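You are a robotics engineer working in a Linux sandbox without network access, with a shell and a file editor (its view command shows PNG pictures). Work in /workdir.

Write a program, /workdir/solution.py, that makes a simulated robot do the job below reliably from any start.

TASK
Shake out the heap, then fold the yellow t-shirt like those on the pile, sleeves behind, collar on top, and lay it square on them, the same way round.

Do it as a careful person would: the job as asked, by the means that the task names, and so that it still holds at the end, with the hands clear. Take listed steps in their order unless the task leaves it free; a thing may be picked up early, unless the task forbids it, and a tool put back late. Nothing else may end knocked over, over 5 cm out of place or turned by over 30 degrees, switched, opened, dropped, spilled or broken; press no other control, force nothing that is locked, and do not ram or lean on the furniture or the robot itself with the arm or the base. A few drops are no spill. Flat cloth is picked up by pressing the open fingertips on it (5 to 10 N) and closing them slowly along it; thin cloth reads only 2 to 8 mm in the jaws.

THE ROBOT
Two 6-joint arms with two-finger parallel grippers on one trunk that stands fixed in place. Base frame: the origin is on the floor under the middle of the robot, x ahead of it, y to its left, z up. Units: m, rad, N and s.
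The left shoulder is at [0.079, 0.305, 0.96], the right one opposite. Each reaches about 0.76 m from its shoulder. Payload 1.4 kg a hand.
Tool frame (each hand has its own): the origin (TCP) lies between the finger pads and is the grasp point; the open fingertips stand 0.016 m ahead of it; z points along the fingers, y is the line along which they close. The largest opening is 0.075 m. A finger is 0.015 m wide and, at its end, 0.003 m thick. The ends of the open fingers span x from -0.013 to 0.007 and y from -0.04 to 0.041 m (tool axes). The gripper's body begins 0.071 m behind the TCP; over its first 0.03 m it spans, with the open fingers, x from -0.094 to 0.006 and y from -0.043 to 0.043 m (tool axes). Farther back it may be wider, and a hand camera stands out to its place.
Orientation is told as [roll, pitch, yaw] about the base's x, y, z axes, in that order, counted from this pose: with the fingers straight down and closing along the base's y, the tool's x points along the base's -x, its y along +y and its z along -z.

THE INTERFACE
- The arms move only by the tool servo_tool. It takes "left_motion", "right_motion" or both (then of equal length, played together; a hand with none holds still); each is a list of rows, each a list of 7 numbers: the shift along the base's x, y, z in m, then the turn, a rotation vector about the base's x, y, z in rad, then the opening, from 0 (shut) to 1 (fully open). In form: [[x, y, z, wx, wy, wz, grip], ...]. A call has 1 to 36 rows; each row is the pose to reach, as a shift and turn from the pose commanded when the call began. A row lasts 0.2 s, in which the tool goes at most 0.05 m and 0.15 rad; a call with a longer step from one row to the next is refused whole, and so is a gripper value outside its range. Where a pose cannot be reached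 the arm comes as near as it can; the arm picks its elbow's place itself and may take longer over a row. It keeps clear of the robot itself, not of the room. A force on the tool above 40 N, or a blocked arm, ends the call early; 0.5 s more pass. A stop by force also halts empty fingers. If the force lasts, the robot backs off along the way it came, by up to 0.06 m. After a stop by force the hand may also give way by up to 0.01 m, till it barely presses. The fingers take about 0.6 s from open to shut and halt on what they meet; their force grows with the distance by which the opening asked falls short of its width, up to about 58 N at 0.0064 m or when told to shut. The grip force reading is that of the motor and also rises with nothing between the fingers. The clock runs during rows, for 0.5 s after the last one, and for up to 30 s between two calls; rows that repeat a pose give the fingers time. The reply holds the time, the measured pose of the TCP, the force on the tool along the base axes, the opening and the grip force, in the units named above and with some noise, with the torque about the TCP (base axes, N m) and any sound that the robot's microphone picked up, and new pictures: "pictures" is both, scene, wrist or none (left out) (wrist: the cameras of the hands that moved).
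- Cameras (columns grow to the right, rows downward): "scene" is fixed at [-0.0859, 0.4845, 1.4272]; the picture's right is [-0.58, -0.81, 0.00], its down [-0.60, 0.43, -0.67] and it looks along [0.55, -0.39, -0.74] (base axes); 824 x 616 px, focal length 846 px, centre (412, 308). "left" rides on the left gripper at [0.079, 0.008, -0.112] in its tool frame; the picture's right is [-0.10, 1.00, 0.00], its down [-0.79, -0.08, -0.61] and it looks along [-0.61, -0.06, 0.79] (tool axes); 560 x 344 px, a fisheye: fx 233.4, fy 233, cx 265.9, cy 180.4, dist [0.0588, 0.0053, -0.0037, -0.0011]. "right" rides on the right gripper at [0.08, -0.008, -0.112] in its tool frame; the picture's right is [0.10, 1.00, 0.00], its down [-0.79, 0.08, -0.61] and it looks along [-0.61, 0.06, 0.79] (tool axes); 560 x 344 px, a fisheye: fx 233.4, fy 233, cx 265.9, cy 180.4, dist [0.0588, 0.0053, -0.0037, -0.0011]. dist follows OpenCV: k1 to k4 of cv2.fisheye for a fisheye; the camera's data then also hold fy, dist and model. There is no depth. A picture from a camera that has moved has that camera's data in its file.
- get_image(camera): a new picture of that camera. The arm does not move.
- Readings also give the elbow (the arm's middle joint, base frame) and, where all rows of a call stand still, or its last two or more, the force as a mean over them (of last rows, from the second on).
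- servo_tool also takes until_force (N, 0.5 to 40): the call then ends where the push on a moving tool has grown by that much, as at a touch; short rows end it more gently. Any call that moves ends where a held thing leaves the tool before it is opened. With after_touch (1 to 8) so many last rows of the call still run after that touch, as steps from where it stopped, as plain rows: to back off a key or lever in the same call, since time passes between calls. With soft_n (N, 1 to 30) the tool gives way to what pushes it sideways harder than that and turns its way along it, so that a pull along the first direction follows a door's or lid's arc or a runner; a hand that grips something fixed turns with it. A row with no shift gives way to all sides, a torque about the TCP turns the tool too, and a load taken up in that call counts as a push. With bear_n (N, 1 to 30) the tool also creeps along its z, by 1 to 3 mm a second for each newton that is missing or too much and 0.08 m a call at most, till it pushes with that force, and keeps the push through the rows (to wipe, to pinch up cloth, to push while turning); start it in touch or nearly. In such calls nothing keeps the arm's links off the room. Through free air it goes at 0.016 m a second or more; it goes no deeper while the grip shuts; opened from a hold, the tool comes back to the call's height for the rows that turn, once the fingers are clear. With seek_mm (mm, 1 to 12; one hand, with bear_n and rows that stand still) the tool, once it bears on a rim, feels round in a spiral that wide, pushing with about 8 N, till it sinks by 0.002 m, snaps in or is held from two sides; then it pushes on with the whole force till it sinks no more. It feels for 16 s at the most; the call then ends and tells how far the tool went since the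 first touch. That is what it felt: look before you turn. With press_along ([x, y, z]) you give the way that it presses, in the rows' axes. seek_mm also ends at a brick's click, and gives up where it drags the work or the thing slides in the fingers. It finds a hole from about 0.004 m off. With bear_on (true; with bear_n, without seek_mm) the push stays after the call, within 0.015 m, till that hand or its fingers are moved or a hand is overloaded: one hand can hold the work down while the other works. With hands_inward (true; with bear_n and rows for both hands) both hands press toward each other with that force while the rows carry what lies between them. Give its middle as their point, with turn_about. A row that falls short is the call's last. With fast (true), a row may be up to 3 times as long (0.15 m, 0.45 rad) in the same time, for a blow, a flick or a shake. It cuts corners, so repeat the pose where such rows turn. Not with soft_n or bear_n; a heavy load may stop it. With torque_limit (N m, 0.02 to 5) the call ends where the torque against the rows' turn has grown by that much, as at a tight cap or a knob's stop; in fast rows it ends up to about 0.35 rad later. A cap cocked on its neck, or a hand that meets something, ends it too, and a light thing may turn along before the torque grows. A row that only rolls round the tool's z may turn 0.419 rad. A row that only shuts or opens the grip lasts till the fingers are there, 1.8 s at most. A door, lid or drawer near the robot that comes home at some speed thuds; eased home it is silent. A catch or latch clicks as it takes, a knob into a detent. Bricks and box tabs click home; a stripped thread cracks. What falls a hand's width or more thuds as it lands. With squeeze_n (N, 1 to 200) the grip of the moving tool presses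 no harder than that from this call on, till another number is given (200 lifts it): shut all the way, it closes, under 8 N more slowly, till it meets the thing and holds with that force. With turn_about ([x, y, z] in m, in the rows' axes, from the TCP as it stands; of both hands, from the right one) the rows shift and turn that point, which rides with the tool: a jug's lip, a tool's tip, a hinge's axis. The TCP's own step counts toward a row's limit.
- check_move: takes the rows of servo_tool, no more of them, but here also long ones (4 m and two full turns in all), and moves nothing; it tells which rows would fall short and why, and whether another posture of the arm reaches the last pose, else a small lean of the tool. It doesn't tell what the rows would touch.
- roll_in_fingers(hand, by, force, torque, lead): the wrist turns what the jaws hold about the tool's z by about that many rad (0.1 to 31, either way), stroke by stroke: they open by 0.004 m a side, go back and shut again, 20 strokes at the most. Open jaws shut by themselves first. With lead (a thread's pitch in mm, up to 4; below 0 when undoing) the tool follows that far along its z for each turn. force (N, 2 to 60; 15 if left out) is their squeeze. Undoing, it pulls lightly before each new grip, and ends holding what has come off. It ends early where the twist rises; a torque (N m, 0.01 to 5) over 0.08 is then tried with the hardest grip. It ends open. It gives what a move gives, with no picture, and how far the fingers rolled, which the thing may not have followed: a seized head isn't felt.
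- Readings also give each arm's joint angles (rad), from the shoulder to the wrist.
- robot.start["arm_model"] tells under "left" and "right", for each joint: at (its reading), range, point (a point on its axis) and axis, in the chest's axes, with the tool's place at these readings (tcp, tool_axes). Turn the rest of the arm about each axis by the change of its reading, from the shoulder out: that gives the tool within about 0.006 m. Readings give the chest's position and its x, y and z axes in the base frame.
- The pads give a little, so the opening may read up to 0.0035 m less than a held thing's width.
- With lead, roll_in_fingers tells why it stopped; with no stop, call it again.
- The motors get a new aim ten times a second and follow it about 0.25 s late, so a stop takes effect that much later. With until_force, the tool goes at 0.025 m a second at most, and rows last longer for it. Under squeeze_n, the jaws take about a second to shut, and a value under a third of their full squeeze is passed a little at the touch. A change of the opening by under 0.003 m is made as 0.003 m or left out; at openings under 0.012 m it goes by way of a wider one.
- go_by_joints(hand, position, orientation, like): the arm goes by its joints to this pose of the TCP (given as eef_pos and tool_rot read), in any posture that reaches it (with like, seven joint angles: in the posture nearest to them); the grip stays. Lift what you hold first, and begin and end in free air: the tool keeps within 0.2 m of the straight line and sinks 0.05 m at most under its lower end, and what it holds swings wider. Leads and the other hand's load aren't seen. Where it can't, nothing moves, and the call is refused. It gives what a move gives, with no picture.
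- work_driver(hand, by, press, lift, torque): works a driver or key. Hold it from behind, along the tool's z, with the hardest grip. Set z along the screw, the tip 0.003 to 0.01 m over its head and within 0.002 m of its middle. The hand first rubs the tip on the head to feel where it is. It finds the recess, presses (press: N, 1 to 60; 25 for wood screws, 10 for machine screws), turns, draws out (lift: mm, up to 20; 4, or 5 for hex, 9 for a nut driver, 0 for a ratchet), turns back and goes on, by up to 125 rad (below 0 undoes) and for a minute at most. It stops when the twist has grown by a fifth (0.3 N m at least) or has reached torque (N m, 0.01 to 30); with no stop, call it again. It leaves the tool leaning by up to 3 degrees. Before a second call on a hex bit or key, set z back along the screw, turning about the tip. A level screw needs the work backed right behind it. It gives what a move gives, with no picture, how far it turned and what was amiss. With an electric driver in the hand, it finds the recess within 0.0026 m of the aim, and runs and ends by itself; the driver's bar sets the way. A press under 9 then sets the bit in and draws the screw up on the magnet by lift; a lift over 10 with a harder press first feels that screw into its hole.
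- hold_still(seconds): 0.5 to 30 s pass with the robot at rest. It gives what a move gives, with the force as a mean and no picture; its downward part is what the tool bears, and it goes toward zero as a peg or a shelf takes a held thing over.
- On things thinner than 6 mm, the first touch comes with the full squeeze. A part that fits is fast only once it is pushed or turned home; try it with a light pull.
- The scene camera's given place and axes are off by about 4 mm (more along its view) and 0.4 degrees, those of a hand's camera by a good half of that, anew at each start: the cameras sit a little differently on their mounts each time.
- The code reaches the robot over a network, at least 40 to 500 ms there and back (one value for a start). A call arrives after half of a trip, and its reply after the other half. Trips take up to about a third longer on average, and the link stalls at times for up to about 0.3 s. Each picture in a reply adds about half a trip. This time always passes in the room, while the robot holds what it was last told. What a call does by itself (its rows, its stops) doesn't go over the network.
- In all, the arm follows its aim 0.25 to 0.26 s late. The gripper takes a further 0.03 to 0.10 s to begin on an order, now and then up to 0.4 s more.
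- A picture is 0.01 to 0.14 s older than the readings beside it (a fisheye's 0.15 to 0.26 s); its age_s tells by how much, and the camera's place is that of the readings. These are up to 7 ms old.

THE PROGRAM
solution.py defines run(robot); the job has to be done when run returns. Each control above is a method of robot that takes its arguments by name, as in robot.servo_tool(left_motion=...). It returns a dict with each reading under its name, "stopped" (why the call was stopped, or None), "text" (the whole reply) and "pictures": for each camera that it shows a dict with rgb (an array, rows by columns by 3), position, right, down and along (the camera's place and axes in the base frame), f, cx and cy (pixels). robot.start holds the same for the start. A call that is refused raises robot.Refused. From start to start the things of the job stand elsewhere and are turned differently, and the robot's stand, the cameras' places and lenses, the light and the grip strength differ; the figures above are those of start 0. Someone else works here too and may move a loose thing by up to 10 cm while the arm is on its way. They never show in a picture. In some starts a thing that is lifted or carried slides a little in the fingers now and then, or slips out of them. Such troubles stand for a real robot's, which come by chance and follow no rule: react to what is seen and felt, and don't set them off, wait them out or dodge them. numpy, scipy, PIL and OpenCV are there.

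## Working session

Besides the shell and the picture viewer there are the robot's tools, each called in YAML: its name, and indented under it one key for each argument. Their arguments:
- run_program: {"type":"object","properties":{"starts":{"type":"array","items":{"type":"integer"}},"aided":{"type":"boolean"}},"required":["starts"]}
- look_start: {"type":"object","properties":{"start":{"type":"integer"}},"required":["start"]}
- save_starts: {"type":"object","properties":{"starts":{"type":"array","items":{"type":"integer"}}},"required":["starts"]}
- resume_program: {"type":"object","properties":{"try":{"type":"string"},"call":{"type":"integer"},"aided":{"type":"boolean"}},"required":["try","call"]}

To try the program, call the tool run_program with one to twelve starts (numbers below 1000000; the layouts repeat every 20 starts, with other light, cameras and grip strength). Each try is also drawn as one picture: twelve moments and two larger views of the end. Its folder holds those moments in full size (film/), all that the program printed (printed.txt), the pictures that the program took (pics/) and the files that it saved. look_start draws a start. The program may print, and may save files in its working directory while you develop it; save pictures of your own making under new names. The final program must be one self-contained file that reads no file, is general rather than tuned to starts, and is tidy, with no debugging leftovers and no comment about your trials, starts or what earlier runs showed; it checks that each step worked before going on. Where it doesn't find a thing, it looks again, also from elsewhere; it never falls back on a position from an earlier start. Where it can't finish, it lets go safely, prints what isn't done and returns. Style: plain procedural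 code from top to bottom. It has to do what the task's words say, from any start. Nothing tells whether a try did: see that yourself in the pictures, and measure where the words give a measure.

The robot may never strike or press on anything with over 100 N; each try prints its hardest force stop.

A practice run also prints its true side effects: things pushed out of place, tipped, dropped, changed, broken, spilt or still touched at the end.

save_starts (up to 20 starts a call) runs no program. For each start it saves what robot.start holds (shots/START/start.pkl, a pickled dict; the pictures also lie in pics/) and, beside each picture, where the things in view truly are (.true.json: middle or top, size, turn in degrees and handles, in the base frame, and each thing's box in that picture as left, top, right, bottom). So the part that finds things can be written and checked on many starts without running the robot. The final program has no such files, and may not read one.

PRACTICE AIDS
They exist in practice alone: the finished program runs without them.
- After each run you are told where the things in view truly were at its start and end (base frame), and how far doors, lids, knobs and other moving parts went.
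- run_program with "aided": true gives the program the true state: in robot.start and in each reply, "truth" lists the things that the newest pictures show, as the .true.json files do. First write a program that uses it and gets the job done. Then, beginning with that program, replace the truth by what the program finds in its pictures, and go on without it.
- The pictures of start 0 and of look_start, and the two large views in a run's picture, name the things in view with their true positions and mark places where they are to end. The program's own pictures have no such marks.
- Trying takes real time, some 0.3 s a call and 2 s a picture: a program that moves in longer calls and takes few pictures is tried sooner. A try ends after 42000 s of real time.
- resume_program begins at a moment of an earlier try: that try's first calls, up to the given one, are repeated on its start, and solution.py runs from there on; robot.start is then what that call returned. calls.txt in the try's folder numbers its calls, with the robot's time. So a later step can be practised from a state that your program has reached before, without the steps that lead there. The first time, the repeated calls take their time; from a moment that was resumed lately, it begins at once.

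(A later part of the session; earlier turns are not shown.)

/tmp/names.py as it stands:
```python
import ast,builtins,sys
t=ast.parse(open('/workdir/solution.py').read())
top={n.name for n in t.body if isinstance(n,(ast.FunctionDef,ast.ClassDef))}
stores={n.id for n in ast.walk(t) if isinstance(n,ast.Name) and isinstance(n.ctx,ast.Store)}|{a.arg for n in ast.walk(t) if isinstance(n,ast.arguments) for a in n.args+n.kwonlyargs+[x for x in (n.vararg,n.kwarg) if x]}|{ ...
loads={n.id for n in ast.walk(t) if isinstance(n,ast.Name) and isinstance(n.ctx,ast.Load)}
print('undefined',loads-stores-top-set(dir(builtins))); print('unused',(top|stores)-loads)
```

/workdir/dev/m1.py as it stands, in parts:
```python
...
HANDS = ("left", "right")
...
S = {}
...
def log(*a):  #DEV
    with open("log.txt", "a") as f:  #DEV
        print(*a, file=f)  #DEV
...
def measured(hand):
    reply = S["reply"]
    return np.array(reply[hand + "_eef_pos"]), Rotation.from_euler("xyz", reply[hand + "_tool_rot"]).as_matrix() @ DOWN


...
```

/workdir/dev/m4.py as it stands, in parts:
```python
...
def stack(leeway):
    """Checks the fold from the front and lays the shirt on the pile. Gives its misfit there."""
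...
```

```bash
cd /workdir; cat dev/m3.py
```

```text
# ---------------------------------------------------------------- looking and handling

def parking():
    return {"right": swing("right", pose_at("right", np.array([0.38, -0.23, 0.98]), 0.3), 0.1)}


def look(spin, tag=""):
    """A picture from the left arm's lookout posture, turned by spin, with the right arm out of the way."""
    play({"left": swing("left", forward("left", LOOKOUT + [spin, 0, 0, 0, 0, 0]), 0.1), **parking()}, rest=2)
    return picture("left", tag)


def spin_for(xy):
    return float(np.clip(azimuth("left", xy) + 0.25, 0, 2.1))


def overview(tag, z=TABLE_Z + 0.004, spin=0.0):
    """A map with the whole shirt on it, from as many sides as that takes."""
    cams = []
    for extra in (0, 0.4, -0.35, 0.9, 1.6):
        cams.append(look(min(spin + extra, 2.3), tag if not cams else "more"))
        view = read_view(cams, z)
        found = view["patch"].sum() * CELL ** 2 > 0.01
        if found and (len(cams) > 2 or not (grown(view["patch"], 0.006) & view["unseen"]).any()):
            return view
    raise Trouble("the shirt is not to be seen")


def press_and_close(stances):
    """Presses the open fingertips on the cloth with about 8 N and closes them along it, the inner one standing still."""
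    rows, grips = {}, {h: opening / WIDEST for h, (*_, opening) in stances.items()}
    stiffness = {h: 1200 * max(1, 0.42 / norm(p[:2] - BASE[h][:2])) ** 2 for h, (p, *_) in stances.items()}
    for h, (p, R, _, _) in stances.items():
        depth = 0.002 + 4.8 / stiffness[h] - 0.007 * norm(R[:2, 2])
        high, near, deep = ((p + z * UP, R) for z in (0.032, 0.012, -depth))
        rows[h] = swing(h, high, grips[h]) + line(high, near, grips[h], 0.021) + line(near, deep, grips[h], 0.007)
    play(rows, pressing=True)
    for _ in range(4):
        lack = {h: 8 - S["reply"][h + "_force"][2] for h in stances}
        rows = {h: [(S["origin"][h][0] - np.clip(lack[h] / stiffness[h], -0.008, 0.006) * UP, R, grips[h])]
                for h, (_, R, _, _) in stances.items() if not -7 < lack[h] < 3}
        if not rows:
            break
        play(rows, pressing=True)
    play({h: [(S["origin"][h][0] + at(axis, 0) * opening / 2 * slid, R, grips[h] * (1 - shut)) for slid, shut in CLOSING]
          for h, (_, R, axis, opening) in stances.items()}, pressing=True)


def inward(grasps, lean):
    """Leans of that size that point the two hands toward each other."""
    across = unit(grasps["left"][0] - grasps["right"][0])
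    return {"left": -lean * across, "right": lean * across}


def pinch(view, grasps, bite=0.022, leans=None, rolls=None, doubt=0.01):
    """grasps: hand -> (a point on the cloth's edge, the way into the cloth). Gives the bite that took hold.

    Each hand corrects its aim by a close picture. One that comes up with too little looks again and bites deeper.
    """
    shifts = {h: np.zeros(2) for h in grasps}
    rolls = dict(rolls or {h: 0 for h in grasps})

    def stance_of(h, depth=bite, dip=0.09):
        edge, way = grasps[h]
        found = stance(h, edge + shifts[h], way, depth, leans[h] if leans else (0, 0), rolls[h], dip)
        if not found:
            raise Trouble("the shirt's edge is out of reach")
        rolls[h] = wrap(split(found[1])[0] - azimuth(h, found[0]))
        return found

    rows = {}
    for h in grasps:
        *pose, _, opening = stance_of(h)
        high = lifted(h, pose, 0.09)
        rows[h] = swing(h, high, opening / WIDEST) + line(high, lifted(h, pose, 0.06), opening / WIDEST, 0.03)
        log("PINCH", h, grasps[h], split(pose[1]), "r %.3f" % norm(pose[0][:2] - BASE[h][:2]), "opening %.3f" % opening)  #DEV
    for depth, dip, enough in ((bite, 0.09, 0.00195), (bite + 0.009, 0.16, 0.0014), (bite + 0.022, 0.04, 0.0012)):
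        play(in_turns(rows), rest=1)
        for h in rows:
            before = shifts[h]
            shifts[h], agreement = shift_of(view, picture(h, "hover"), grasps[h][0], 0.08)
            log("shift", h, shifts[h], "agree %.2f" % agreement)  #DEV
            if norm(shifts[h] - before) > 0.025:
                play({h: swing(h, lifted(h, stance_of(h)[:2], 0.06), S["grip"][h])}, rest=2)
                shifts[h], agreement = shift_of(view, picture(h, "hover"), grasps[h][0], 0.08)
                log("shift again", h, shifts[h], "agree %.2f" % agreement)  #DEV
            if agreement < 0.5:
                raise Trouble("the shirt is not where it lay")
            if depth == bite:
                learn(view, grasps[h][0], shifts[h], doubt if h == "left" else 2 * doubt)
        log("eps", np.linalg.solve(S["weight"], S["evidence"]))  #DEV
        press_and_close({h: stance_of(h, depth, dip) for h in rows})
        rows = {h: line(S["origin"][h], lifted(h, measured(h), 0.07), 0.7, least=4) for h in rows if not holds(h, enough)}
        if not rows:
            return depth
        log("EMPTY", list(rows), [S["reply"][h + "_opening"] for h in rows])  #DEV
    raise Trouble("the fingers got no hold on the shirt")


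def release(hands, away=(0, 0), opening=0.035, sweep=(0, 0)):
    """Opens the hands and lifts them off. With sweep, they first stroke the edge that they held down flat."""
    rows, grip = {}, opening / WIDEST
    for h in hands:
        p, R = S["origin"][h]
        rows[h] = line((p, R), (p + (0.003 + opening / 2 * abs(R[2, 1])) * UP, R), grip, least=3)
        if norm(sweep):
            p, R = pose_at(h, p + at(sweep, 0.006), *split(R))
            rows[h] += line(rows[h][-1], (p, R), grip, 0.02)
        out = pose_at(h, p - (0.025 + 0.04 * norm(R[:2, 2])) * R[:, 2] + at(away, 0), *split(R))
        rows[h] += line(rows[h][-1], out, grip, 0.02) + line(out, lifted(h, out, 0.08), grip)
    play(rows)


def let_go():
    """Puts down what the hands still hold, well on the table, and takes them up from it."""
    for _ in range(3):
        try:
            high = [h for h in HANDS if holds(h) and fingertips(h)[2] > ground(fingertips(h)[:2]) + 0.07]
            if high:
                middle = np.mean([measured(h)[0] for h in high], 0)
                move = at([0.44, 0.28 if "left" in high else 0.15], middle[2]) - middle
                plans = {}
                for h in high:
                    p = measured(h)[0] + move
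                    low = at(p, TABLE_Z + 0.05)
                    plans[h] = ([p], pose_at(h, low, turned_yaw(h, low, 0)))
                carry(plans)
            busy = [h for h in HANDS if S["grip"][h] == 0 or fingertips(h)[2] < TABLE_Z + 0.09]
            if busy:
                release(busy)
            return
        except Trouble as trouble:
            print("While letting go:", trouble)
    play({h: [(*S["origin"][h], 0.5)] * 3 for h in HANDS})


def lay(tops, ends, height=0.042):
    """Lifts the shirt to the tops, shakes it there and draws it out over the table to the ends."""
    hands = list(tops)

    def yaw_for(h, places):
        if len(hands) == 1:
            return 0.0
        now = measured("left")[0] - measured("right")[0]
        return turned_yaw(h, places[h], wrap(bearing(places["left"] - places["right"]) - bearing(now)))

    drag = np.mean([ends[h] - tops[h][:2] for h in hands], 0)
    high = {h: pose_at(h, tops[h], yaw_for(h, tops)) for h in hands}
    low = {h: pose_at(h, at(ends[h], TABLE_Z + height), yaw_for(h, ends), -0.5 * unit(drag)) for h in hands}
    carry({h: ([measured(h)[0] + 0.1 * UP], high[h]) for h in hands})
    jerk = at(0.06 * unit(drag), -0.1)
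    move_held({h: [(p + k * jerk, R, 0) for k in (1, 1, 0, 0, 1, 1, 0, 0, 0)] for h, (p, R) in high.items()}, fast=True)
    snap("scene", "hang")  #DEV
    carry({h: ([at(tops[h], TABLE_Z + 0.028 + 0.9 * norm(drag))], low[h]) for h in hands})
    return unit(drag)


def both(middle, across, span):
    """Places for the two hands, span apart on a line in the direction across."""
    reach = np.zeros(len(middle))
    reach[:2] = span / 2 * heading(across)
    return {"left": middle + reach, "right": middle - reach}


def turn_over(hands, way, steps, lean, step):
    """Carries the held edge through steps of distance along way and height; the fingers end leaning back."""
    plans = {}
    for h in hands:
        R, tip = measured(h)[1], fingertips(h)
        yaw, tilt = split(R)
        kept = tilt - (tilt @ way) * way if len(hands) > 1 else np.zeros(2)
        tips = [tip + at(gone * way, height) for gone, height in steps]
        R_end = pose_at(h, tips[-1] + 0.016 * UP, yaw, kept - lean * way)[1]
        points = [p - 0.016 * unit(R[:, 2] + (R_end - R)[:, 2] * (k + 1) / len(tips)) for k, p in enumerate(tips)]
        plans[h] = (points[:-1], pose_at(h, points[-1], yaw, split(R_end)[1]))
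    carry(plans, step)
```

```bash
cd /workdir; cat dev/m4.py
```

```text
# ---------------------------------------------------------------- shaking out

def wrists_for(grasps, end):
    """How two hands must lean and roll to take the grasps without the arms meeting; or None.

    The wrists are set against the turn that they will make on the way to the end.
    """
    ends = both(end, 1.22, 0.35)
    turn = wrap(1.22 - bearing(grasps["left"][0] - grasps["right"][0]))
    rolls = {h: (azimuth(h, ends[h]) - azimuth(h, grasps[h][0]) - turn) / 2 for h in HANDS}
    for leans in (inward(grasps, lean) for lean in (0.15, 0.35, 0.55)):
        found = {h: stance(h, edge + 0.01 * heading(azimuth(h, edge)), way, 0.025, leans[h], rolls[h])
                 for h, (edge, way) in grasps.items()}
        if not all(found.values()):
            return None
        gaps = [clearance({h: lifted(h, pose[:2], rise) for h, pose in found.items()}) for rise in (0, 0.06, 0.125)]
        log("   room", np.round(gaps, 3))  #DEV
        if min(gaps) > 0.048:
            return leans, rolls
    return None


def share_out(pair, end):
    """Gives each of two grasps to the hand on its side; or None if the hands cannot take them."""
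    grasps = dict(zip(HANDS, sorted(pair, key=lambda grasp: -grasp[0][1])))
    return grasps if wrists_for(grasps, end) else None


def nearest(tips, xy):
    return min(tips, key=lambda tip: norm(tip[0] - xy))[:2]


def lay_by_tip(view, tips, held, tried):
    """Hangs the shirt from one tip and draws it out in a strip, which has its farthest corner for its other end."""
    held = np.array(held if held else [view["outline"].mean(0)])

    def cost(tip):
        edge, _, blunt = tip
        awkward = abs(norm(edge - BASE["left"][:2]) - 0.38) > 0.17
        return blunt - 0.5 * norm(held - edge).min() + 0.2 * awkward + sum(norm(xy - edge) < 0.04 for xy in tried)

    grasp = next(((edge, way) for edge, way, _ in sorted(tips, key=cost) if stance("left", edge, way, 0.033)), None)
    if not grasp:
        raise Trouble("the shirt is out of reach")
    tried.append(grasp[0])
    pinch(view, {"left": grasp}, 0.033, doubt=0.02)
    tried.clear()
    way = lay({"left": np.array([0.42, 0.6, 1.34])}, {"left": np.array([0.42, 0.07])})
    held = [fingertips("left")[:2]]
    release(["left"], 0.015 * way)
    return held


def take_off_pile(view):
    """Lifts the shirt straight off the pile by its thickest part and lays it on the table."""
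    depth = cv2.distanceTransform(view["patch"].astype(np.uint8), cv2.DIST_L2, 5)
    spot = GRID[np.unravel_index(depth.argmax(), depth.shape)]
    way = heading(azimuth("left", spot) - np.pi / 2)
    pinch(view, {"left": (spot - 0.015 * way, way)}, doubt=1)
    snap("left", "pinched")  #DEV
    carry({"left": ([], lifted("left", measured("left"), 0.38))})
    snap("left", "towing")  #DEV
    way = lay({"left": np.array([0.42, 0.6, 1.34])}, {"left": np.array([0.42, 0.15])})
    held = [fingertips("left")[:2]]
    release(["left"], 0.015 * way)
    return held


def take_pair(view, grasps, end, bite=0.022):
    """Pinches with both hands. Gives how far apart they hold the shirt."""
    pinch(view, grasps, bite, *wrists_for(grasps, end))
    return norm(fingertips("left") - fingertips("right"))


def lay_by_pair(view, grasps, end):
    """Hangs the shirt from two tips and lays it away from the robot, so that what hung down lies near."""
    top, end = np.array([0.26, 0.3, 1.21]), np.array(end)
    span = min(take_pair(view, grasps, TIPS_PLACE, 0.028) - 0.005, 0.46)
    way = lay(both(top, 1.31, span), both(end, 1.31, span))
    held = [fingertips(h)[:2] for h in HANDS]
    release(HANDS, 0.015 * way)
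    return held


def lay_by_hem(view, grasps):
    """Hangs the shirt from its hem and lays it flat toward the robot."""
    top, end, span = np.array([0.659, 0.139, 1.23]), HEM_PLACE, SHIRT_WIDTH - 0.035
    span = min(take_pair(view, grasps, HEM_PLACE) + 0.04, span)
    way = lay(both(top, 1.18, span), both(end, 1.18, span), 0.032)
    held = [fingertips(h)[:2] for h in HANDS]
    release(HANDS, 0.015 * way)
    return held


def change_hands(view, grasps):
    """Lays the hem down so that each hand can take the corner that the other one had."""
    top, end, span = np.array([0.33, 0.43, 1.2]), np.array([0.39, 0.3]), SHIRT_WIDTH - 0.035
    span = min(take_pair(view, grasps, HEM_PLACE) + 0.02, span)
    way = lay(both(top, 1.1, span), both(end, 1.05, span))
    pivot = fingertips("right")[:2]
    release(["right"], 0.015 * way)
    play(parking())
    arc = [at(pivot + (span - 0.01) * heading(a), TABLE_Z + 0.035) for a in np.linspace(1.05, -0.8, 7)[1:]]
    carry({"left": (arc[:-1], pose_at("left", arc[-1], turned_yaw("left", arc[-1], -1.85)))}, 0.035)
    held = [pivot, fingertips("left")[:2]]
    release(["left"], 0.015 * unit(arc[-1] - arc[-2])[:2])
    return held


def edge_near(view, xy, way):
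    """A grasp on the edge that lies just behind xy."""
    u, w = local(view["outline"], (xy - 0.02 * way, way)).T
    return view["outline"][np.argmin(np.hypot(2 * u, w))], way


def lies_flat(view, frame):
    """Whether the body lies spread out with straight sides and square corners."""
    body = share(view["patch"], frame, (-0.14, 0.14), (0.008, 0.36))
    corner = min(share(view["patch"], frame, (s * 0.125, s * 0.145), (0.005, 0.025)) for s in (1, -1))
    length = min(ends_at(view, frame, s * 0.075)[1] for s in (1, -1))
    bend = max(np.ptp([outermost(view, frame, s, (w - 0.01, w + 0.01))[0] for w in (0.03, 0.1, 0.18)]) for s in (1, -1))
    log("FLAT? body %.3f corner %.2f length %.3f sleeve %.2f bend %.3f" % (body, corner, length, least_sleeve(view, frame), bend), frame)  #DEV
    return body > 0.99 and corner > 0.7 and length > SHIRT_LENGTH - 0.03 and bend < 0.018


def least_sleeve(view, frame):
    """How much is to be seen of the sleeve that shows less."""
    return min(share(view["patch"], frame, (s * 0.165, s * 0.215), (0.22, 0.42)) for s in (1, -1))


def shoulder_grasps(view, frame):
    """Grasps at the far corners of a shirt that lies in the frame of its hem."""
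    u, w = local(view["outline"], frame).T
    ways = [unit(frame[1] + side * left_of(frame[1])) for side in (1, -1)]
    return share_out([(view["outline"][np.argmax(w + side * u)], -way) for side, way in zip((1, -1), ways)], TIPS_PLACE)


def choose_pair(tips, held, last):
    """Grasps at the two ends of a strip; or at the point that hung lowest and the held tip farthest from it."""
    if last == "tip":
        far = max(tips, key=lambda tip: norm(tip[0] - held[0]))[:2]
        near = nearest(tips, held[0])
        log("   strip", norm(far[0] - near[0]))  #DEV
        return share_out((far, near), TIPS_PLACE) if norm(far[0] - near[0]) > 0.43 else None
    depths = np.array([abs(local(tip[0], (held[0], unit(held[1] - held[0])))[0]) for tip in tips])
    peak = tips[np.argmax(depths + [0.4 * norm(tip[0] - held).max() - 0.4 * tip[2] for tip in tips])][:2]
    log("   peak", max(depths), peak)  #DEV
    pairs = (share_out((peak, nearest(tips, xy)), TIPS_PLACE) for xy in sorted(held, key=lambda xy: -norm(xy - peak[0])))
    return next(filter(None, pairs), None) if max(depths) > 0.17 else None


def shake_out():
    """Lifts, shakes and lays the shirt until it lies flat on its front, hem near. Gives the view and the hem's frame."""
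    moves, held, tried = [], [], []
    while S["reply"]["t"] < TIME_LIMIT:
        last, hems = moves[-1] if moves else None, sum(move not in ("tip", "pair") for move in moves)
        try:
            view = overview("after_%s" % last, TABLE_Z + (0.004 if last == "hem" else 0.008))
            if S["pile"] and off_pile(view["outline"], S["pile"]).min() < 0.01:
                held, moves = take_off_pile(overview("onpile", PILE_Z, spin_for(S["pile"][0]))), []
                continue
            tips = find_tips(view)
            hem = find_hem(view, tips, [np.mean(held, 0)] if last in ("hem", "change") else [])
            printed = print_of(view, view["yellow"])[1]
            log("STATE", last, "hem", hem, "print", printed)  #DEV
            grasps, move = None, "hem"
            if hem:
                frame, width = hem
                if last == "hem" and printed < 0.0003:
                    squared = square_up(view, frame, (1, -1))
                    sleeve = least_sleeve(view, squared)
                    if lies_flat(view, squared) and sleeve > (0.08 if hems < 3 else 0.03):
                        return view, squared
                    if sleeve < 0.03 and "shoulders" not in moves[-3:] and hems < 6:
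                        grasps = shoulder_grasps(view, squared)
                        move = "shoulders" if grasps else "hem"
                corners = [(world([u, ends_at(view, frame, u)[0]], frame), frame[1])
                           for u in (width / 2 - 0.02, 0.02 - width / 2)]
                if not grasps and hems < 7 and moves[-4:] != ["hem"] * 4:
                    grasps = share_out(corners, HEM_PLACE)
                    if grasps and last != "change" and (printed > 0.002) != (grasps["right"] is corners[0]):
                        move = "change"
            if not grasps and last in ("hem", "change") and moves[-2:] != ["hem"] * 2 and hems < 7:
                grasps = share_out([edge_near(view, xy, left_of(unit(held[1] - held[0]))) for xy in held], HEM_PLACE)
            if not grasps and (moves[-2:] == ["tip", "tip"] or last == "pair" and moves.count("pair") < 4):
                grasps, move = choose_pair(tips, held, last), "pair"
            if not grasps:
                move, moves = "tip", moves if last == "tip" else []
                if hem and any(stance("left", *corner, 0.033) for corner in corners):
                    tips, moves = [(*corner, 0) for corner in corners], ["tip"]
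            log("MOVE", move)  #DEV
            if move == "tip":
                held = lay_by_tip(view, tips, held, tried)
            elif move == "pair":
                held = lay_by_pair(view, grasps, (0.55, 0.187) if last == "tip" else TIPS_PLACE)
            elif move == "shoulders":
                held = lay_by_pair(view, grasps, (0.66, 0.18))
            else:
                held = lay_by_hem(view, grasps) if move == "hem" else change_hands(view, grasps)
            moves.append(move)
        except Trouble as trouble:
            print("While shaking out:", trouble)
            log("TROUBLE", trouble)  #DEV
            let_go()
            moves += ["failed"] * 3
    raise Trouble("the shirt would not lie flat")


# ---------------------------------------------------------------- folding

def fold_in(view, frame, side, point, to_along, crease):
    """Turns a point of the shirt's edge over onto its back, so that the side comes to the width of the pile."""
    way = -side * left_of(frame[1])
    bite = pinch(view, {"left": (world(point, frame), way)})
    move = max(2 * (abs(point[0]) - bite - crease), 0.04) * way + (to_along - point[1]) * frame[1]
    steps = [(norm(move) * (1 - math.cos(a)) / 2, 0.4 * norm(move) * math.sin(a) + 0.016 * a / np.pi)
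             for a in np.linspace(0, np.pi, 7)[1:]]
    turn_over(["left"], unit(move), steps, 0.6, 0.03)
    release(["left"], 0.01 * way)


def fold_side(view, frame, side):
    """Folds one side onto the back: the hem's corner, the sleeve, then whatever still sticks out."""
    flat = (view, frame)
    level = np.clip(outermost(view, frame, side, (0.22, 0.44))[1], 0.29, 0.35)
    tucks = 0
    for _ in range(7):
        corner, sleeve, widest = (outermost(view, frame, side, along) for along in ((0.012, 0.035), (0.2, 0.44), (0.02, 0.44)))
        log("WIDTHS", side, np.array([side * outermost(view, frame, side, (w - 0.01, w + 0.01))[0] for w in (0.025, 0.1, 0.2, 0.3, 0.37)]), "corner", corner, "sleeve", sleeve, "widest", widest)  #DEV
        if side * corner[0] > 0.125:
            point, to_along, crease = np.array([corner[0], 0.028]), 0.043, 0.0945 - 0.0025 * side
            log("MOVE corner", side, point)  #DEV
        elif side * sleeve[0] > 0.15:
            point, to_along, crease = sleeve, level + 0.01, 0.0805 + 0.0075 * side
            log("MOVE sleeve", side, point)  #DEV
        elif side * widest[0] > (0.107 if tucks < 2 else 0.12):
            to_along, crease, tucks = np.clip(widest[1], 0.03, 0.37), 0.076, tucks + 1
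            point = outermost(view, frame, side, (to_along - 0.005, to_along + 0.005))
            log("MOVE tuck", side, point)  #DEV
        else:
            return view, frame
        try:
            fold_in(view, frame, side, point, to_along, crease)
        except Trouble as trouble:
            print("While folding a side:", trouble)
            log("TROUBLE", trouble)  #DEV
            let_go()
        view = overview("side")
        frame = follow(*flat, view, side)
        S["frame"] = frame  #DEV
    raise Trouble("a side would not stay folded")


def near_sides(view, frame):
    """How far the narrow shirt reaches to the left and to the right at its near end."""
    start = ends_at(view, frame, 0)[0]
    return np.array([outermost(view, frame, s, (start, start + 0.05))[0] for s in (1, -1)])


def near_corners(view, frame):
    """Grasps for both hands at the near end of the narrow shirt."""
    sides = near_sides(view, frame)
    half = np.clip((sides[0] - sides[1]) / 2 - 0.02, 0.068, 0.08)
    return {h: (world([u, ends_at(view, frame, u)[0]], frame), frame[1])
            for h, u in zip(HANDS, sides.mean() + np.array([half, -half]))}


def fold_in_half(view, frame):
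    """Folds the hem onto the shoulders. Lifting it first draws the shirt nearer."""
    log("MOVE half")  #DEV
    hem, shoulders = (world([np.mean([outermost(view, frame, s, (w - 0.03, w + 0.03))[0] for s in (1, -1)]), w], frame)
                      for w in (0.03, 0.35))
    log("AXIS", local(hem, frame), local(shoulders, frame))  #DEV
    frame = (hem - 0.03 * frame[1], unit(shoulders - hem))
    length = np.mean([np.ptp(ends_at(view, frame, u)) for u in (0.06, -0.06)])
    far = 0.307 + 1.2 * np.clip(length - 0.42, -0.02, 0.02)
    log("LENGTH", length, far)  #DEV
    corners = near_corners(view, frame)
    pinch(view, corners, 0.026, inward(corners, 0.3))
    steps = [(part * far, height) for part, height in ((0, 0.18), (0.32, 0.175), (0.65, 0.15), (0.87, 0.085), (1, 0.025))]
    turn_over(HANDS, frame[1], steps, 0.3, 0.04)
    release(HANDS, 0.01 * frame[1])
    view = overview("half", TABLE_Z + 0.015)
    places = local(view["outline"], frame)
    size = np.ptp(places, axis=0)
    log("HALF", size, places.min(0), places.max(0))  #DEV
    if np.any(np.abs(size - [FOLDED_WIDTH, FOLDED_LENGTH]) > 0.06):
        raise Trouble("the fold came out askew")
    return view, (world(places.min(0) + [size[0] / 2, 0], frame), frame[1])


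def turn_face_up(view, frame):
    """Lifts the folded shirt by its fold and lays it down on its other side."""
    log("MOVE flip")  #DEV
    corners = near_corners(view, frame)
    pinch(view, corners, 0.03, inward(corners, 0.3), doubt=0.02)
    now = {h: measured(h) for h in HANDS}
    across = (now["left"][0] - now["right"][0])[:2]
    up, down = {}, {}
    for h, side in zip(HANDS, (1, -1)):
        yaw = split(now[h][1])[0] + bearing(left_of(RUNWAY[1])) - bearing(across)
        lean = -0.3 * side * left_of(RUNWAY[1])
        top, *via, end = (at(world([side * (norm(across) / 2 + 0.002), along], RUNWAY), z)
                          for along, z in ((0, 0.985), (0.09, 0.915), (0.21, 0.805), (0.258, 0.772)))
        up[h] = ([now[h][0] + at(0.05 * frame[1], 0.13), now[h][0] + at(0.03 * frame[1], 0.23)], pose_at(h, top, yaw, lean))
        down[h] = (via, pose_at(h, end, yaw, lean - 0.4 * RUNWAY[1]))
    carry(up, 0.04)
    carry(down, 0.03)
    release(HANDS, 0.01 * RUNWAY[1], 0.03, 0.035 * RUNWAY[1])


# ---------------------------------------------------------------- stacking

def pile_in(cam):
    return find_folded(read_view([cam], PILE_Z - 0.01), "pale")


def find_pile():
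    """Finds the pile from above, then measures its place from close by. Gives the picture from above."""
    for spin in (1.7, 2.1, 1.3, 0.9, 1.7):
        cam = look(spin, "pile")
        pile = pile_in(cam)
        if pile and abs(spin - spin_for(pile[0])) > 0.3:
            cam = look(spin_for(pile[0]), "pile")
            pile = pile_in(cam)
        if not pile:
            continue
        hover = pose_at("left", at(pile[0] - 0.04 * pile[1], PILE_Z + 0.08), bearing(pile[1]) + np.pi / 2)
        if bearing(pile[1]) > 0.79:
            hover = blade_poses([np.array([*world([0.05, 0], pile), PILE_Z + 0.06, bearing(pile[1]), 0.2])])[0]
        play({"left": swing("left", hover, 0.1)}, rest=2)
        close = colours(from_above(picture("left", "pileclose"), PILE_Z - 0.008))
        score, S["pile"] = fit_folded((close["pale"] | close["blue"]) * 1.0 - close["wood"], [pile], 0.04)
        log("PILE", pile, "close", S["pile"], score, "true", S.get("true pile"))  #DEV
        if score > 0.3:
            return cam
    raise Trouble("the pile is not to be seen")


def goal_on_pile():
    """The pile's frame, moved a little if the shirt's corner would come to lie against the beam."""
    gap = world([-FOLDED_WIDTH / 2, -FOLDED_LENGTH / 2], S["pile"])[1] - BEAM[1][1]
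    return S["pile"][0] + [0, np.clip(0.01 - gap, 0, 0.008)], S["pile"][1]


def blade_poses(keys):
    """Poses that hold the fold level along the fingers' slanted edges, as nearly as the arm allows.

    A key is the fingertips' place, the bearing of the collar and how far the fingers lean toward it.
    """
    def pose(key, change):
        way = heading(key[3])
        R = rot(at(-(key[4] + change[1]) * left_of(way), 0)) @ posed(key[3] + np.pi / 2, (change[0] - BLADE_LEAN) * left_of(way))
        return key[:3] - 0.016 * R[:, 2], R

    options = sorted(itertools.product(np.arange(0, 0.7, 0.03), np.arange(-0.6, 0.21, 0.1)), key=lambda c: 2 * c[0] + abs(c[1]))
    changes = [next((c for c in options if allowed("left", *pose(key, c), slack=0.01)), None) for key in keys]
    if None in changes:
        raise Trouble("the pile is out of reach")
    return [pose(*pair) for pair in zip(keys, gaussian_filter1d(np.array(changes), 1.5, axis=0, mode="nearest"))]


def take_fold(view, folded):
    """Pinches the fold right of its middle, the fingers leaning to the right. Gives how long the shirt will hang."""
    across = np.mean(near_sides(view, folded)) - BLADE_OFFSET
    edge, way = world([across, ends_at(view, folded, across)[0]], folded), folded[1]
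    roll = wrap(bearing(way) + np.pi / 2 - azimuth("left", edge))
    bite = pinch(view, {"left": (edge, way)}, 0.052, {"left": -BLADE_LEAN * left_of(way)}, {"left": roll}, doubt=0.02)
    return np.ptp(local(view["outline"], folded)[:, 1]) + 0.005 - bite


def lowering(goal, length, hang, tilt):
    """Keys that set the hanging shirt's collar on the pile's collar and lower the shirt about that end.

    Where the wrist cannot keep the fold level, the shirt hangs to the left by that tilt.
    """
    return [[*world([-BLADE_OFFSET - 0.006 - tilt * (0.05 + 0.04 * math.sin(angle)),
                     length / 2 - 0.003 - part * hang * math.cos(angle)], goal),
             PILE_Z + part * hang * math.sin(angle), bearing(goal[1]), 0.4]
            for part, angle in ((1.15, 1.62), (1, 1.57), (0.93, 1.15), (0.93, 0.75), (0.97, 0.4), (1, 0.15))]


def lay_on_pile(view, folded):
    """Lifts the shirt by its fold, swings it round and lays it on the pile."""
    log("MOVE lay")  #DEV
    goal, length = goal_on_pile(), np.ptp(local(view["outline"], folded)[:, 1])
    hang = take_fold(view, folded)
    snap("left", "pinched")  #DEV
    up = [[*fingertips("left") + at(gone * folded[1], rise), bearing(-folded[1]) - np.pi, lean]
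          for gone, rise, lean in ((0, 0, 0.09), (0.02, 0.1, 0.1), (0.04, 0.16, 0.1), (0.08, 0.22, 0.1))]
    top = blade_poses(np.array(lowering(goal, length, hang, 0)[:1]))[0]
    down = lowering(goal, length, hang, max(BLADE_LEAN + split(top[1])[1] @ left_of(goal[1]), 0))
    log("TILT", BLADE_LEAN + split(top[1])[1] @ left_of(goal[1]))  #DEV
    for keys in map(np.array, (up, [up[-1], *SWING[:2]], [*SWING[1:], down[0]], down)):
        steps = np.vstack([np.linspace(a, b, math.ceil(norm((b - a)[:4] / [0.012, 0.012, 0.012, 0.07])) + 1)[1:]
                           for a, b in zip(keys, keys[1:])])
        move_held(into_rows({"left": [S["origin"]["left"]] + blade_poses(steps)}, 0, 0.026))
        snap("left", "towing"); snap("scene", "hang")  #DEV
    release(["left"], opening=0.025, sweep=-0.02 * goal[1])
    snap("left", "released")  #DEV
    pat(goal, length)


def pat(frame, length):
    """Presses the fold flat where the fingers have curled it up."""
    for across in (0, -0.055, 0.055):
        low = pose_at("left", at(world([across, 0.025 - length / 2], frame), PILE_Z + 0.026), bearing(frame[1]) + np.pi / 2)
        high = lifted("left", low, 0.06)
        play({"left": line(S["origin"]["left"], high, 0.33) + line(high, low, 0.33, 0.015) + line(low, high, 0.33, 0.03)})


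def misfit(view, pile):
    """The worst of the ways in which the shirt fails to match the pile, as a part of what is tolerable."""
    folded = find_folded(view, "yellow", bearing(pile[1]) + np.arange(-0.5, 0.51, 0.1))
    if not folded:
        return np.inf
    usual, most = reaches(view, folded)
    sizes = ((usual + most) / 2 - PILE_EDGES).reshape(2, 2).sum(1)
    edges = np.mean(reaches(view, pile), 0) - PILE_EDGES
    turn = wrap(bearing(folded[1]) - bearing(pile[1]))
    centring = local(print_of(view, view["yellow"])[0], folded)[0]
    log("FINAL sizes", sizes, "edges", edges, "out", most - usual, "turn %.2f print %.3f" % (turn, centring))  #DEV
    return np.abs([*sizes / 0.023, *edges / 0.022, *(most - usual) / 0.017, turn / 0.15, centring / 0.02]).max()


def stack(leeway):
    """Checks the fold from the front and lays the shirt on the pile. Gives its misfit there."""
    view = overview("flipped", TABLE_Z + 0.015)
    folded = find_folded(view, "yellow", bearing(-RUNWAY[1]) + np.arange(-1, 1.01, 0.1))
    if not folded:
        raise Trouble("the folded shirt does not show its front")
    log("CHECK", *reaches(view, folded))  #DEV
    if np.abs((reaches(view, folded)[0] - PILE_EDGES).reshape(2, 2).sum(1)).max() > 0.028 * leeway:
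        raise Trouble("the folded shirt is not of the pile's size")
    above = find_pile()
    lay_on_pile(view, folded)
    pile = pile_in(above)
    return misfit(overview("flipped", PILE_Z + 0.015, spin_for(pile[0])), pile)


def run(robot):
    S.update(robot=robot, reply=robot.start, grip={h: 1.0 for h in HANDS}, pile=None,
             weight=np.eye(3) / 0.05 ** 2, evidence=np.zeros(3))
    S["origin"] = {h: measured(h) for h in HANDS}
    for attempt in itertools.count():
        try:
            view, frame = shake_out()
            for side in (1, -1):
                view, frame = fold_side(view, frame, side)
            turn_face_up(*fold_in_half(view, frame))
            last = S["reply"]["t"] > TIME_LIMIT - 330
            worst = stack(2 if last else 1)
            log("MISFIT %.2f" % worst)  #DEV
            if worst < 1 + 0.05 * attempt:
                return
            print("The shirt does not lie neatly on the pile.")
            if last:
                return
        except Trouble as trouble:
            print("A step failed:", trouble)
            log("TROUBLE", trouble)  #DEV
            let_go()
            if S["reply"]["t"] > TIME_LIMIT:
                print("The shirt is not folded and stacked.")
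                return
        except Exception as e:  #DEV
            import traceback  #DEV
            log(traceback.format_exc())  #DEV
            print(repr(e))  #DEV
            return  #DEV
```

```bash
cd /workdir; cat dev/mk.sh; ls dev; ls -d tries/* 2>/dev/null | tail -3; ls | head -30; cat dev/ed.py
```

```text
#!/bin/bash
cd /workdir/dev; f=""; for n in m1 m2 devlog m3 m4 "$@"; do f="$f $n.py"; done; cat $f > ../solution.py
act2.py
after.py
ba.py
base.py
big.py
brief.sh
devlog.py
ed.py
fake.py
fake2.py
final.py
geo.py
jaws.py
lay.py
lib.py
lib2.py
m1.py
m2.py
m3.py
m4.py
mk.sh
mont.py
motion.py
near.py
old
onpile.py
pack.py
pairs.py
piles.pkl
pinches.py
raw.py
res.py
seq.py
shapes.py
sides.py
sidev.py
sol019.py
stages.py
stages2.py
story.py
t_dry.py
tmp1.py
tops.py
tow.py
towv.py
truthpile.py
v.py
vision.py
way.py
x_lip.py
x_pinch.py
x_ping.py
x_place.py
x_probe.py
x_stack.py
x_tow.py
x_wide.py
zoom.py
__pycache__
dev
pics
runs
shots
solution.py
start0
view
def sub(p,a,b,n=1):
    p='/workdir/dev/%s.py'%p
    s=open(p).read(); assert s.count(a)>=1,(p,a); assert n==0 or s.count(a)==1,('many',p,a); open(p,'w').write(s.replace(a,b))
def between(p,a,b,new):
    p='/workdir/dev/%s.py'%p
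    s=open(p).read(); i=s.index(a); j=s.index(b,i+1) if b else len(s); open(p,'w').write(s[:i]+new+s[j:])
```

```bash
cd /workdir; cat dev/x_stack.py; ls runs | tail -20; cat > dev/x_lay.py <<'EOF'


def run(robot):
    S.update(robot=robot, reply=robot.start, grip={h: 0.1 for h in HANDS}, weight=np.eye(3) / 0.01 ** 2, pile=None)
    S["evidence"] = S["weight"] @ [0.018, -0.009, 0.019]
    S["origin"] = {h: measured(h) for h in HANDS}
    try:
        log("MISFIT", stack(9))
    except Exception:
        import traceback
        log(traceback.format_exc())
EOF
dev/mk.sh x_lay; python3 -c "import solution"; python3 /tmp/names.py
```

```text
def run(robot):
    S.update(robot=robot, reply=robot.start, grip={h: 0.1 for h in HANDS}, weight=np.eye(3) / 0.01 ** 2, pile=None, limit=1e9)
    S["evidence"] = S["weight"] @ [0.018, -0.009, 0.019]
    S["origin"] = {h: measured(h) for h in HANDS}
    S.update(V)
    stack(9)
    if V.get("fetch"):
        take_off_pile(overview("onpile", PILE_Z, spin_for(S["pile"][0])))
        look(1.2, "after")
    print([l[l.find("open"):][:11] for l in open("log.txt") if " open " in l and "left" in l])
042_start50
042_start52
042_start54
042_start55
042_start57
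042_start58
042_start59
042_start62
043_start61
043_start63
043_start65
043_start66
043_start67
043_start68
043_start71
043_start72
043_start73
043_start76
043_start79
043_start82
undefined set()
unused {'_', 'run'}
```

resume_program:
  try: "028_start40"
  call: 129
  aided: true

```text
start 40: the program ran to its end; ended at 350 s after 34 calls; force stops 0; side effects: none; picture: runs/044_start40/film.png
truly, at the start (base frame, m): yellow t-shirt middle [0.317, 0.342, 0.767], its own corners (two of the hem, then the upper outer ends) [[0.336, 0.289, 0.742], [0.386, 0.355, 0.742], [0.398, 0.397, 0.741], [0.277, 0.26, 0.741]], the middle of its top edge [0.285, 0.442, 0.749], 20% lying open; folded white t-shirt middle [0.078, 0.584, 0.771], turned -43.0 degrees; folded blue t-shirt middle [0.082, 0.595, 0.75], turned -46.0 degrees
truly, at the end (base frame, m): yellow t-shirt middle [0.117, 0.58, 0.792], its own corners (two of the hem, then the upper outer ends) [[0.216, 0.633, 0.782], [0.179, 0.585, 0.783], [0.145, 0.556, 0.795], [0.166, 0.753, 0.745]], the middle of its top edge [0.216, 0.563, 0.771], 32% lying open
```

```bash
cd /workdir; ls runs/044_start40; grep -v "^  t=" runs/044_start40/log.txt | cut -c1-220 | tail -50
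```

```text
calls.txt
film
film.png
log.txt
pics
printed.txt
shot_001_298_left_flipped.pkl
shot_002_302_left_pile.pkl
shot_003_306_left_pileclose.pkl
shot_004_313_left_hover.pkl
shot_005_317_left_pinched.pkl
shot_006_321_left_towing.pkl
shot_007_321_scene_hang.pkl
shot_008_325_left_towing.pkl
shot_009_325_scene_hang.pkl
shot_010_331_left_towing.pkl
shot_011_331_scene_hang.pkl
shot_012_335_left_towing.pkl
shot_013_335_scene_hang.pkl
shot_014_338_left_released.pkl
shot_015_350_left_flipped.pkl
solution.py
SNAP 1 flipped left [[0.358, 0.153, 0.754], [0.396, 0.309, 0.742], [0.416, 0.263, 0.749], [0.414, 0.195, 0.745]] [0.34, 0.211, 0.742] 0.31 0.774
FOLDED yellow (array([0.44 , 0.214]), array([-0.994, -0.113])) score 0.80 print [-0.005 -0.025] 0.003028
CHECK [0.103 0.107 0.107 0.109] [0.106 0.122 0.116 0.112]
SNAP 2 pile left [[0.358, 0.153, 0.754], [0.396, 0.309, 0.742], [0.416, 0.263, 0.749], [0.414, 0.195, 0.745]] [0.34, 0.211, 0.742] 0.31 0.774
FOLDED pale (array([0.071, 0.583]), array([0.684, 0.729])) score 0.79 print [ 0.001 -0.035] 0.003408
    folded white t-shirt [0.078, 0.584, 0.771] -43.0 0
    folded blue t-shirt [0.082, 0.595, 0.75] -46.0 0
SNAP 3 pileclose left [[0.358, 0.153, 0.754], [0.396, 0.309, 0.742], [0.416, 0.263, 0.749], [0.414, 0.195, 0.745]] [0.34, 0.211, 0.742] 0.31 0.774
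PILE (array([0.071, 0.583]), array([0.684, 0.729])) close (array([0.075, 0.579]), array([0.684, 0.729])) 0.7167593 true {'name': 'folded white t-shirt', 'centre': [0.078, 0.584, 0.771], 'size': [0.189, 0.229, 0.021], 'ya
MOVE lay
PINCH left (array([0.545, 0.253]), array([-0.994, -0.113])) (-1.4634506606181505, array([-0.105,  0.129])) r 0.471 opening 0.070
shift left [-0.004  0.006] agree 0.98
eps [ 0.017 -0.009  0.019]
SNAP 5 pinched left [[0.359, 0.154, 0.754], [0.395, 0.311, 0.742], [0.415, 0.266, 0.747], [0.414, 0.196, 0.745]] [0.34, 0.212, 0.742] 0.29 0.785
TILT 0.016754821410097764
SNAP 6 towing left [[0.403, 0.229, 0.741], [0.437, 0.308, 0.796], [0.415, 0.273, 0.864], [0.411, 0.206, 0.755]] [0.346, 0.299, 0.806] 0.13 1.0
SNAP 7 hang scene [[0.405, 0.23, 0.741], [0.44, 0.307, 0.797], [0.416, 0.273, 0.864], [0.413, 0.198, 0.751]] [0.346, 0.302, 0.806] 0.13 1.001
    folded white t-shirt [0.078, 0.584, 0.771] -43.0 0
    folded blue t-shirt [0.082, 0.595, 0.75] -46.0 0
SNAP 8 towing left [[0.302, 0.344, 0.742], [0.254, 0.361, 0.786], [0.281, 0.339, 0.86], [0.411, 0.264, 0.741]] [0.267, 0.27, 0.8] 0.14 0.996
    folded white t-shirt [0.078, 0.584, 0.771] -43.0 0
    folded blue t-shirt [0.082, 0.595, 0.75] -46.0 0
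SNAP 9 hang scene [[0.302, 0.344, 0.742], [0.254, 0.36, 0.786], [0.28, 0.339, 0.86], [0.411, 0.264, 0.741]] [0.268, 0.27, 0.799] 0.14 0.996
    folded white t-shirt [0.078, 0.584, 0.771] -43.0 0
    folded blue t-shirt [0.082, 0.595, 0.75] -46.0 0
SNAP 10 towing left [[0.224, 0.626, 0.766], [0.192, 0.598, 0.818], [0.195, 0.638, 0.889], [0.181, 0.742, 0.742]] [0.258, 0.646, 0.832] 0.13 1.022
    folded white t-shirt [0.078, 0.584, 0.771] -43.0 0
    folded blue t-shirt [0.082, 0.595, 0.75] -46.0 0
SNAP 11 hang scene [[0.224, 0.627, 0.766], [0.195, 0.6, 0.818], [0.196, 0.638, 0.89], [0.181, 0.742, 0.742]] [0.261, 0.646, 0.834] 0.13 1.022
    folded white t-shirt [0.078, 0.584, 0.771] -43.0 0
    folded blue t-shirt [0.082, 0.595, 0.75] -46.0 0
SNAP 12 towing left [[0.216, 0.63, 0.787], [0.179, 0.585, 0.783], [0.142, 0.556, 0.794], [0.167, 0.753, 0.744]] [0.216, 0.563, 0.785] 0.31 0.836
    folded white t-shirt [0.078, 0.584, 0.771] -43.0 0
    folded blue t-shirt [0.082, 0.595, 0.75] -46.0 0
SNAP 13 hang scene [[0.216, 0.63, 0.787], [0.179, 0.585, 0.783], [0.142, 0.556, 0.794], [0.167, 0.753, 0.744]] [0.216, 0.563, 0.785] 0.31 0.836
    folded white t-shirt [0.078, 0.584, 0.771] -43.0 0
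    folded blue t-shirt [0.082, 0.595, 0.75] -46.0 0
SNAP 14 released left [[0.216, 0.632, 0.783], [0.179, 0.585, 0.783], [0.144, 0.556, 0.794], [0.166, 0.753, 0.745]] [0.217, 0.563, 0.773] 0.32 0.828
FOLDED pale (array([0.071, 0.583]), array([0.684, 0.729])) score 0.79 print [ 0.001 -0.035] 0.003424
SNAP 15 flipped left [[0.216, 0.633, 0.782], [0.179, 0.585, 0.783], [0.145, 0.556, 0.795], [0.166, 0.753, 0.745]] [0.216, 0.563, 0.771] 0.32 0.827
FOLDED yellow (array([0.1  , 0.591]), array([0.688, 0.726])) score 0.78 print [-0.024 -0.037] 0.003084
FINAL sizes [0.027 0.051] edges [-0.018  0.038  0.052 -0.006] out [0.021 0.021 0.031 0.015] turn -0.00 print -0.024
MISFIT 2.3419106353861787
```

View /workdir/runs/044_start40/film.png

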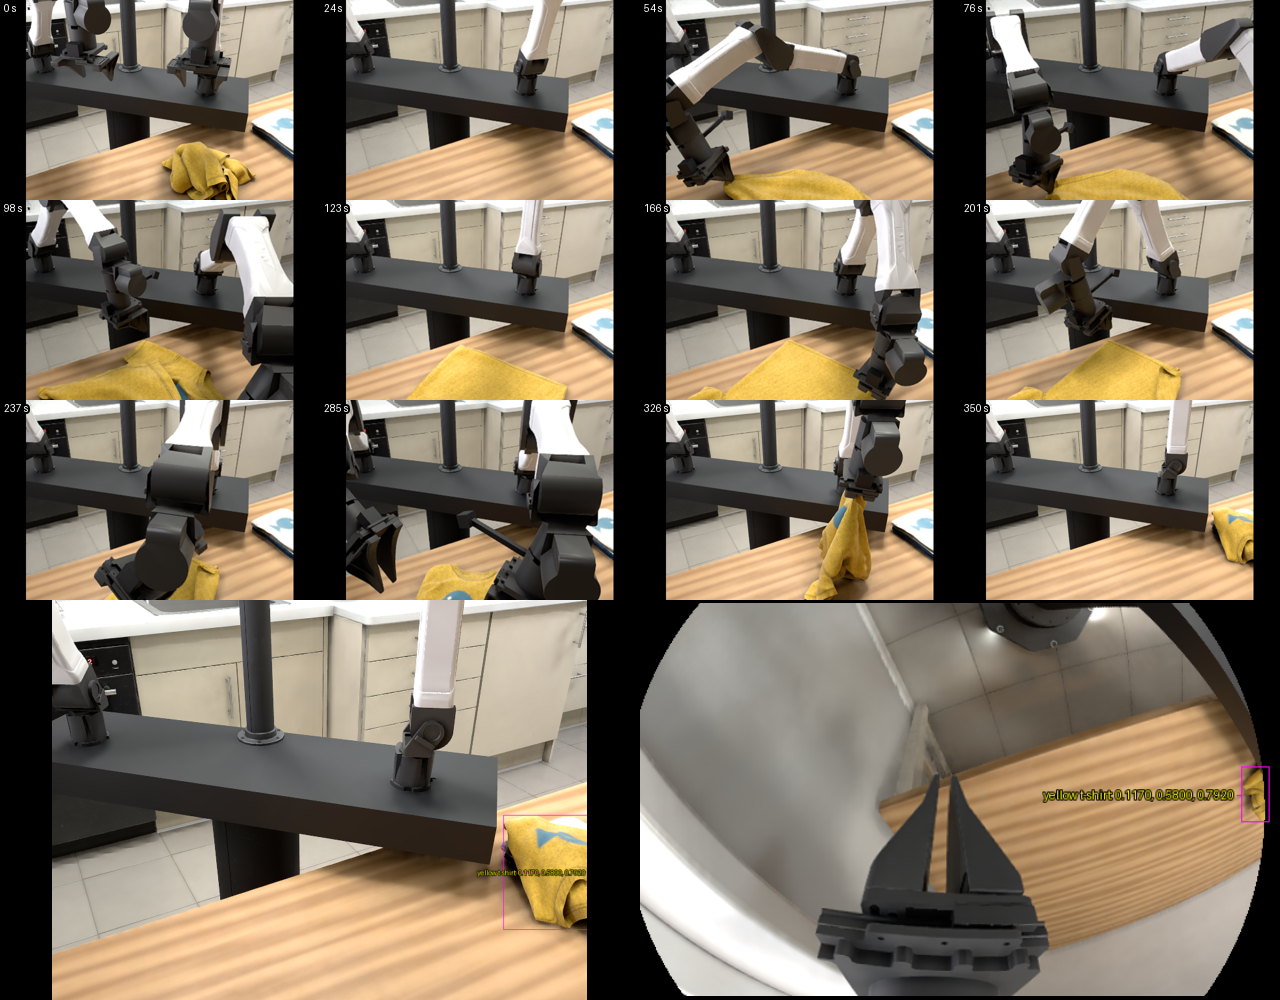

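```bash
cd /workdir; cat /tmp/v1.py; python3 /tmp/v1.py 3 runs/044_start40/shot_00[156789]* runs/044_start40/shot_01[0-5]*; grep "^  t=" runs/044_start40/log.txt | cut -c1-200 | tail -26
```

```text
import sys; sys.path.insert(0,'/workdir/dev')
from lib2 import *
import final
m=final.m; ims=[];names=[]
for f in sys.argv[2:]:
    d=shot(f); cam=cam_of(m,d); p,R=d['pose']
    if d['tag']=='hover':
        im,P=final.rect(cam,np.zeros(3),(p[:2],np.array([1.,0])),0.744,0.17,0.0008)
    else:
        im,P=final.rect(cam,d['eps'],(np.array([0.48,0.25]),np.array([1.,0])),0.744,0.34,0.0016)
    ims.append(im); names.append(f.split('/')[-1][5:-4])
cv2.imwrite('/workdir/view/a.png',mont(ims,int(sys.argv[1]),None,names))
  t=298.7 (2s) left to [0.407 0.204 1.251] y1.7 [ 0.8 -0.2] err [-0.001 -0.     0.001] [-0.     0.    -0.005] F [-2.1, 2.0, -4.6] open 0.0069   
  t=298.7 (2s) right to [ 0.38 -0.23  0.98] y0.3 [0. 0.] err [-0.  0.  0.] [-0.002 -0.001  0.   ] F [-4.7, -1.4, -2.1] open 0.0069   
  t=302.8 (7s) left to [0.11  0.656 1.251] y-2.9 [0.1 0.8] err [-0.002 -0.002 -0.001] [-0.006  0.006  0.012] F [0.3, -3.8, -6.2] open 0.0069   
  t=302.8 (7s) right to [ 0.38 -0.23  0.98] y0.3 [0. 0.] err [0.    0.    0.001] [-0.002 -0.001 -0.001] F [-3.9, -1.0, -1.3] open 0.0069   
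  t=306.4 (8s) left to [0.026 0.621 0.855] y2.3 [ 0.5 -0.3] err [0.001 0.004 0.003] [-0.002  0.007  0.003] F [0.1, -0.9, 1.2] open 0.0069   
  t=313.5 (18s) left to [0.529 0.255 0.818] y-1.5 [-0.1  0.1] err [ 0.    -0.002  0.003] [ 0.006  0.001 -0.   ] F [-8.8, 1.7, 0.3] open 0.0704   
  t=315.3 (29s) left to [0.525 0.262 0.754] y-1.5 [-0.1  0.2] err [-0.001  0.002  0.006] [ 0.018  0.005 -0.007] F [4.1, -1.6, 10.3] open 0.0704   
  t=317.4 (54s) left to [0.491 0.258 0.754] y-1.5 [-0.1  0.2] err [0.003 0.007 0.008] [ 0.048 -0.012 -0.015] F [5.5, -3.2, 12.6] open 0.0074   
  t=319.3 (50s) left to [0.476 0.258 0.851] y-1.5 [-0.1  0.5] err [-0.001  0.002 -0.004] [-0.001  0.003  0.001] F [9.1, -4.0, -2.2] open 0.0069   
  t=321.3 (48s) left to [0.412 0.251 0.98 ] y-1.4 [0.1 0.6] err [ 0.    -0.004 -0.004] [-0.004  0.009 -0.005] F [5.1, -3.6, 0.5] open 0.0069   
  t=323.7 (46s) left to [0.3   0.31  0.977] y-0.6 [-0.2  0.3] err [-0.     0.002  0.003] [ 0.012  0.002 -0.001] F [2.2, -0.5, -1.6] open 0.0069   
  t=325.7 (36s) left to [0.288 0.337 0.978] y0.2 [-0.2 -0.1] err [0.    0.001 0.   ] [ 0.003 -0.002 -0.004] F [-2.9, -1.1, -1.0] open 0.0067   
  t=328.6 (48s) left to [0.295 0.448 0.99 ] y1.3 [ 0.3 -0.6] err [-0.002 -0.    -0.001] [0.009 0.002 0.001] F [-3.8, -5.4, -2.7] open 0.0067   
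  t=331.4 (45s) left to [0.174 0.653 1.002] y2.3 [ 0.6 -0.1] err [ 0.    -0.003  0.003] [-0.002 -0.018  0.005] F [1.4, -8.0, -2.6] open 0.0064   
  t=333.4 (32s) left to [0.095 0.568 0.921] y2.3 [ 0.7 -0.1] err [ 0.001  0.003 -0.001] [-0.004 -0.001  0.011] F [-1.9, 3.4, -0.2] open 0.0064   
  t=335.2 (36s) left to [0.044 0.515 0.822] y2.3 [ 0.7 -0.1] err [0.001 0.001 0.002] [ 0.003 -0.002 -0.   ] F [0.8, -0.5, 3.3] open 0.0064   
  t=338.1 (42s) left to [0.001 0.508 0.949] y2.3 [ 0.6 -0.1] err [-0.002 -0.001 -0.005] [-0.    -0.002 -0.001] F [-1.5, 1.3, -2.6] open 0.0246   
  t=341.4 (27s) left to [0.014 0.522 0.868] y2.4 [0. 0.] err [ 0.003 -0.002  0.002] [-0.01   0.003 -0.   ] F [-0.1, 0.1, -3.8] open 0.0246   
  t=344.0 (30s) left to [0.055 0.484 0.868] y2.4 [0. 0.] err [-0.     0.002 -0.001] [-0.     0.004 -0.   ] F [-0.6, 0.2, -3.1] open 0.0246   
  t=346.8 (5s) left to [-0.026  0.56   0.868] y2.4 [0. 0.] err [-0.001 -0.001 -0.   ] [ 0.004 -0.001  0.002] F [-0.3, 0.9, -2.6] open 0.0246   
  t=350.2 (8s) left to [0.08  0.659 1.251] y-2.8 [0.  0.8] err [-0.002  0.004  0.001] [0.001 0.013 0.005] F [-0.1, 0.9, -2.7] open 0.0071   
  t=350.2 (8s) right to [ 0.38 -0.23  0.98] y0.3 [0. 0.] err [ 0.    -0.    -0.001] [-0.002 -0.001 -0.001] F [-1.0, -0.5, 0.2] open 0.0069   Traceback (most recent call last):
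  File "/tmp/v1.py", line 6, in <module>
    d=shot(f); cam=cam_of(m,d); p,R=d['pose']
                   ~~~~~~^^^^^
  File "/workdir/dev/lib2.py", line 13, in cam_of
    h=d['hand']; p,R=d['pose']
                     ~^^^^^^^^
KeyError: 'pose'
```

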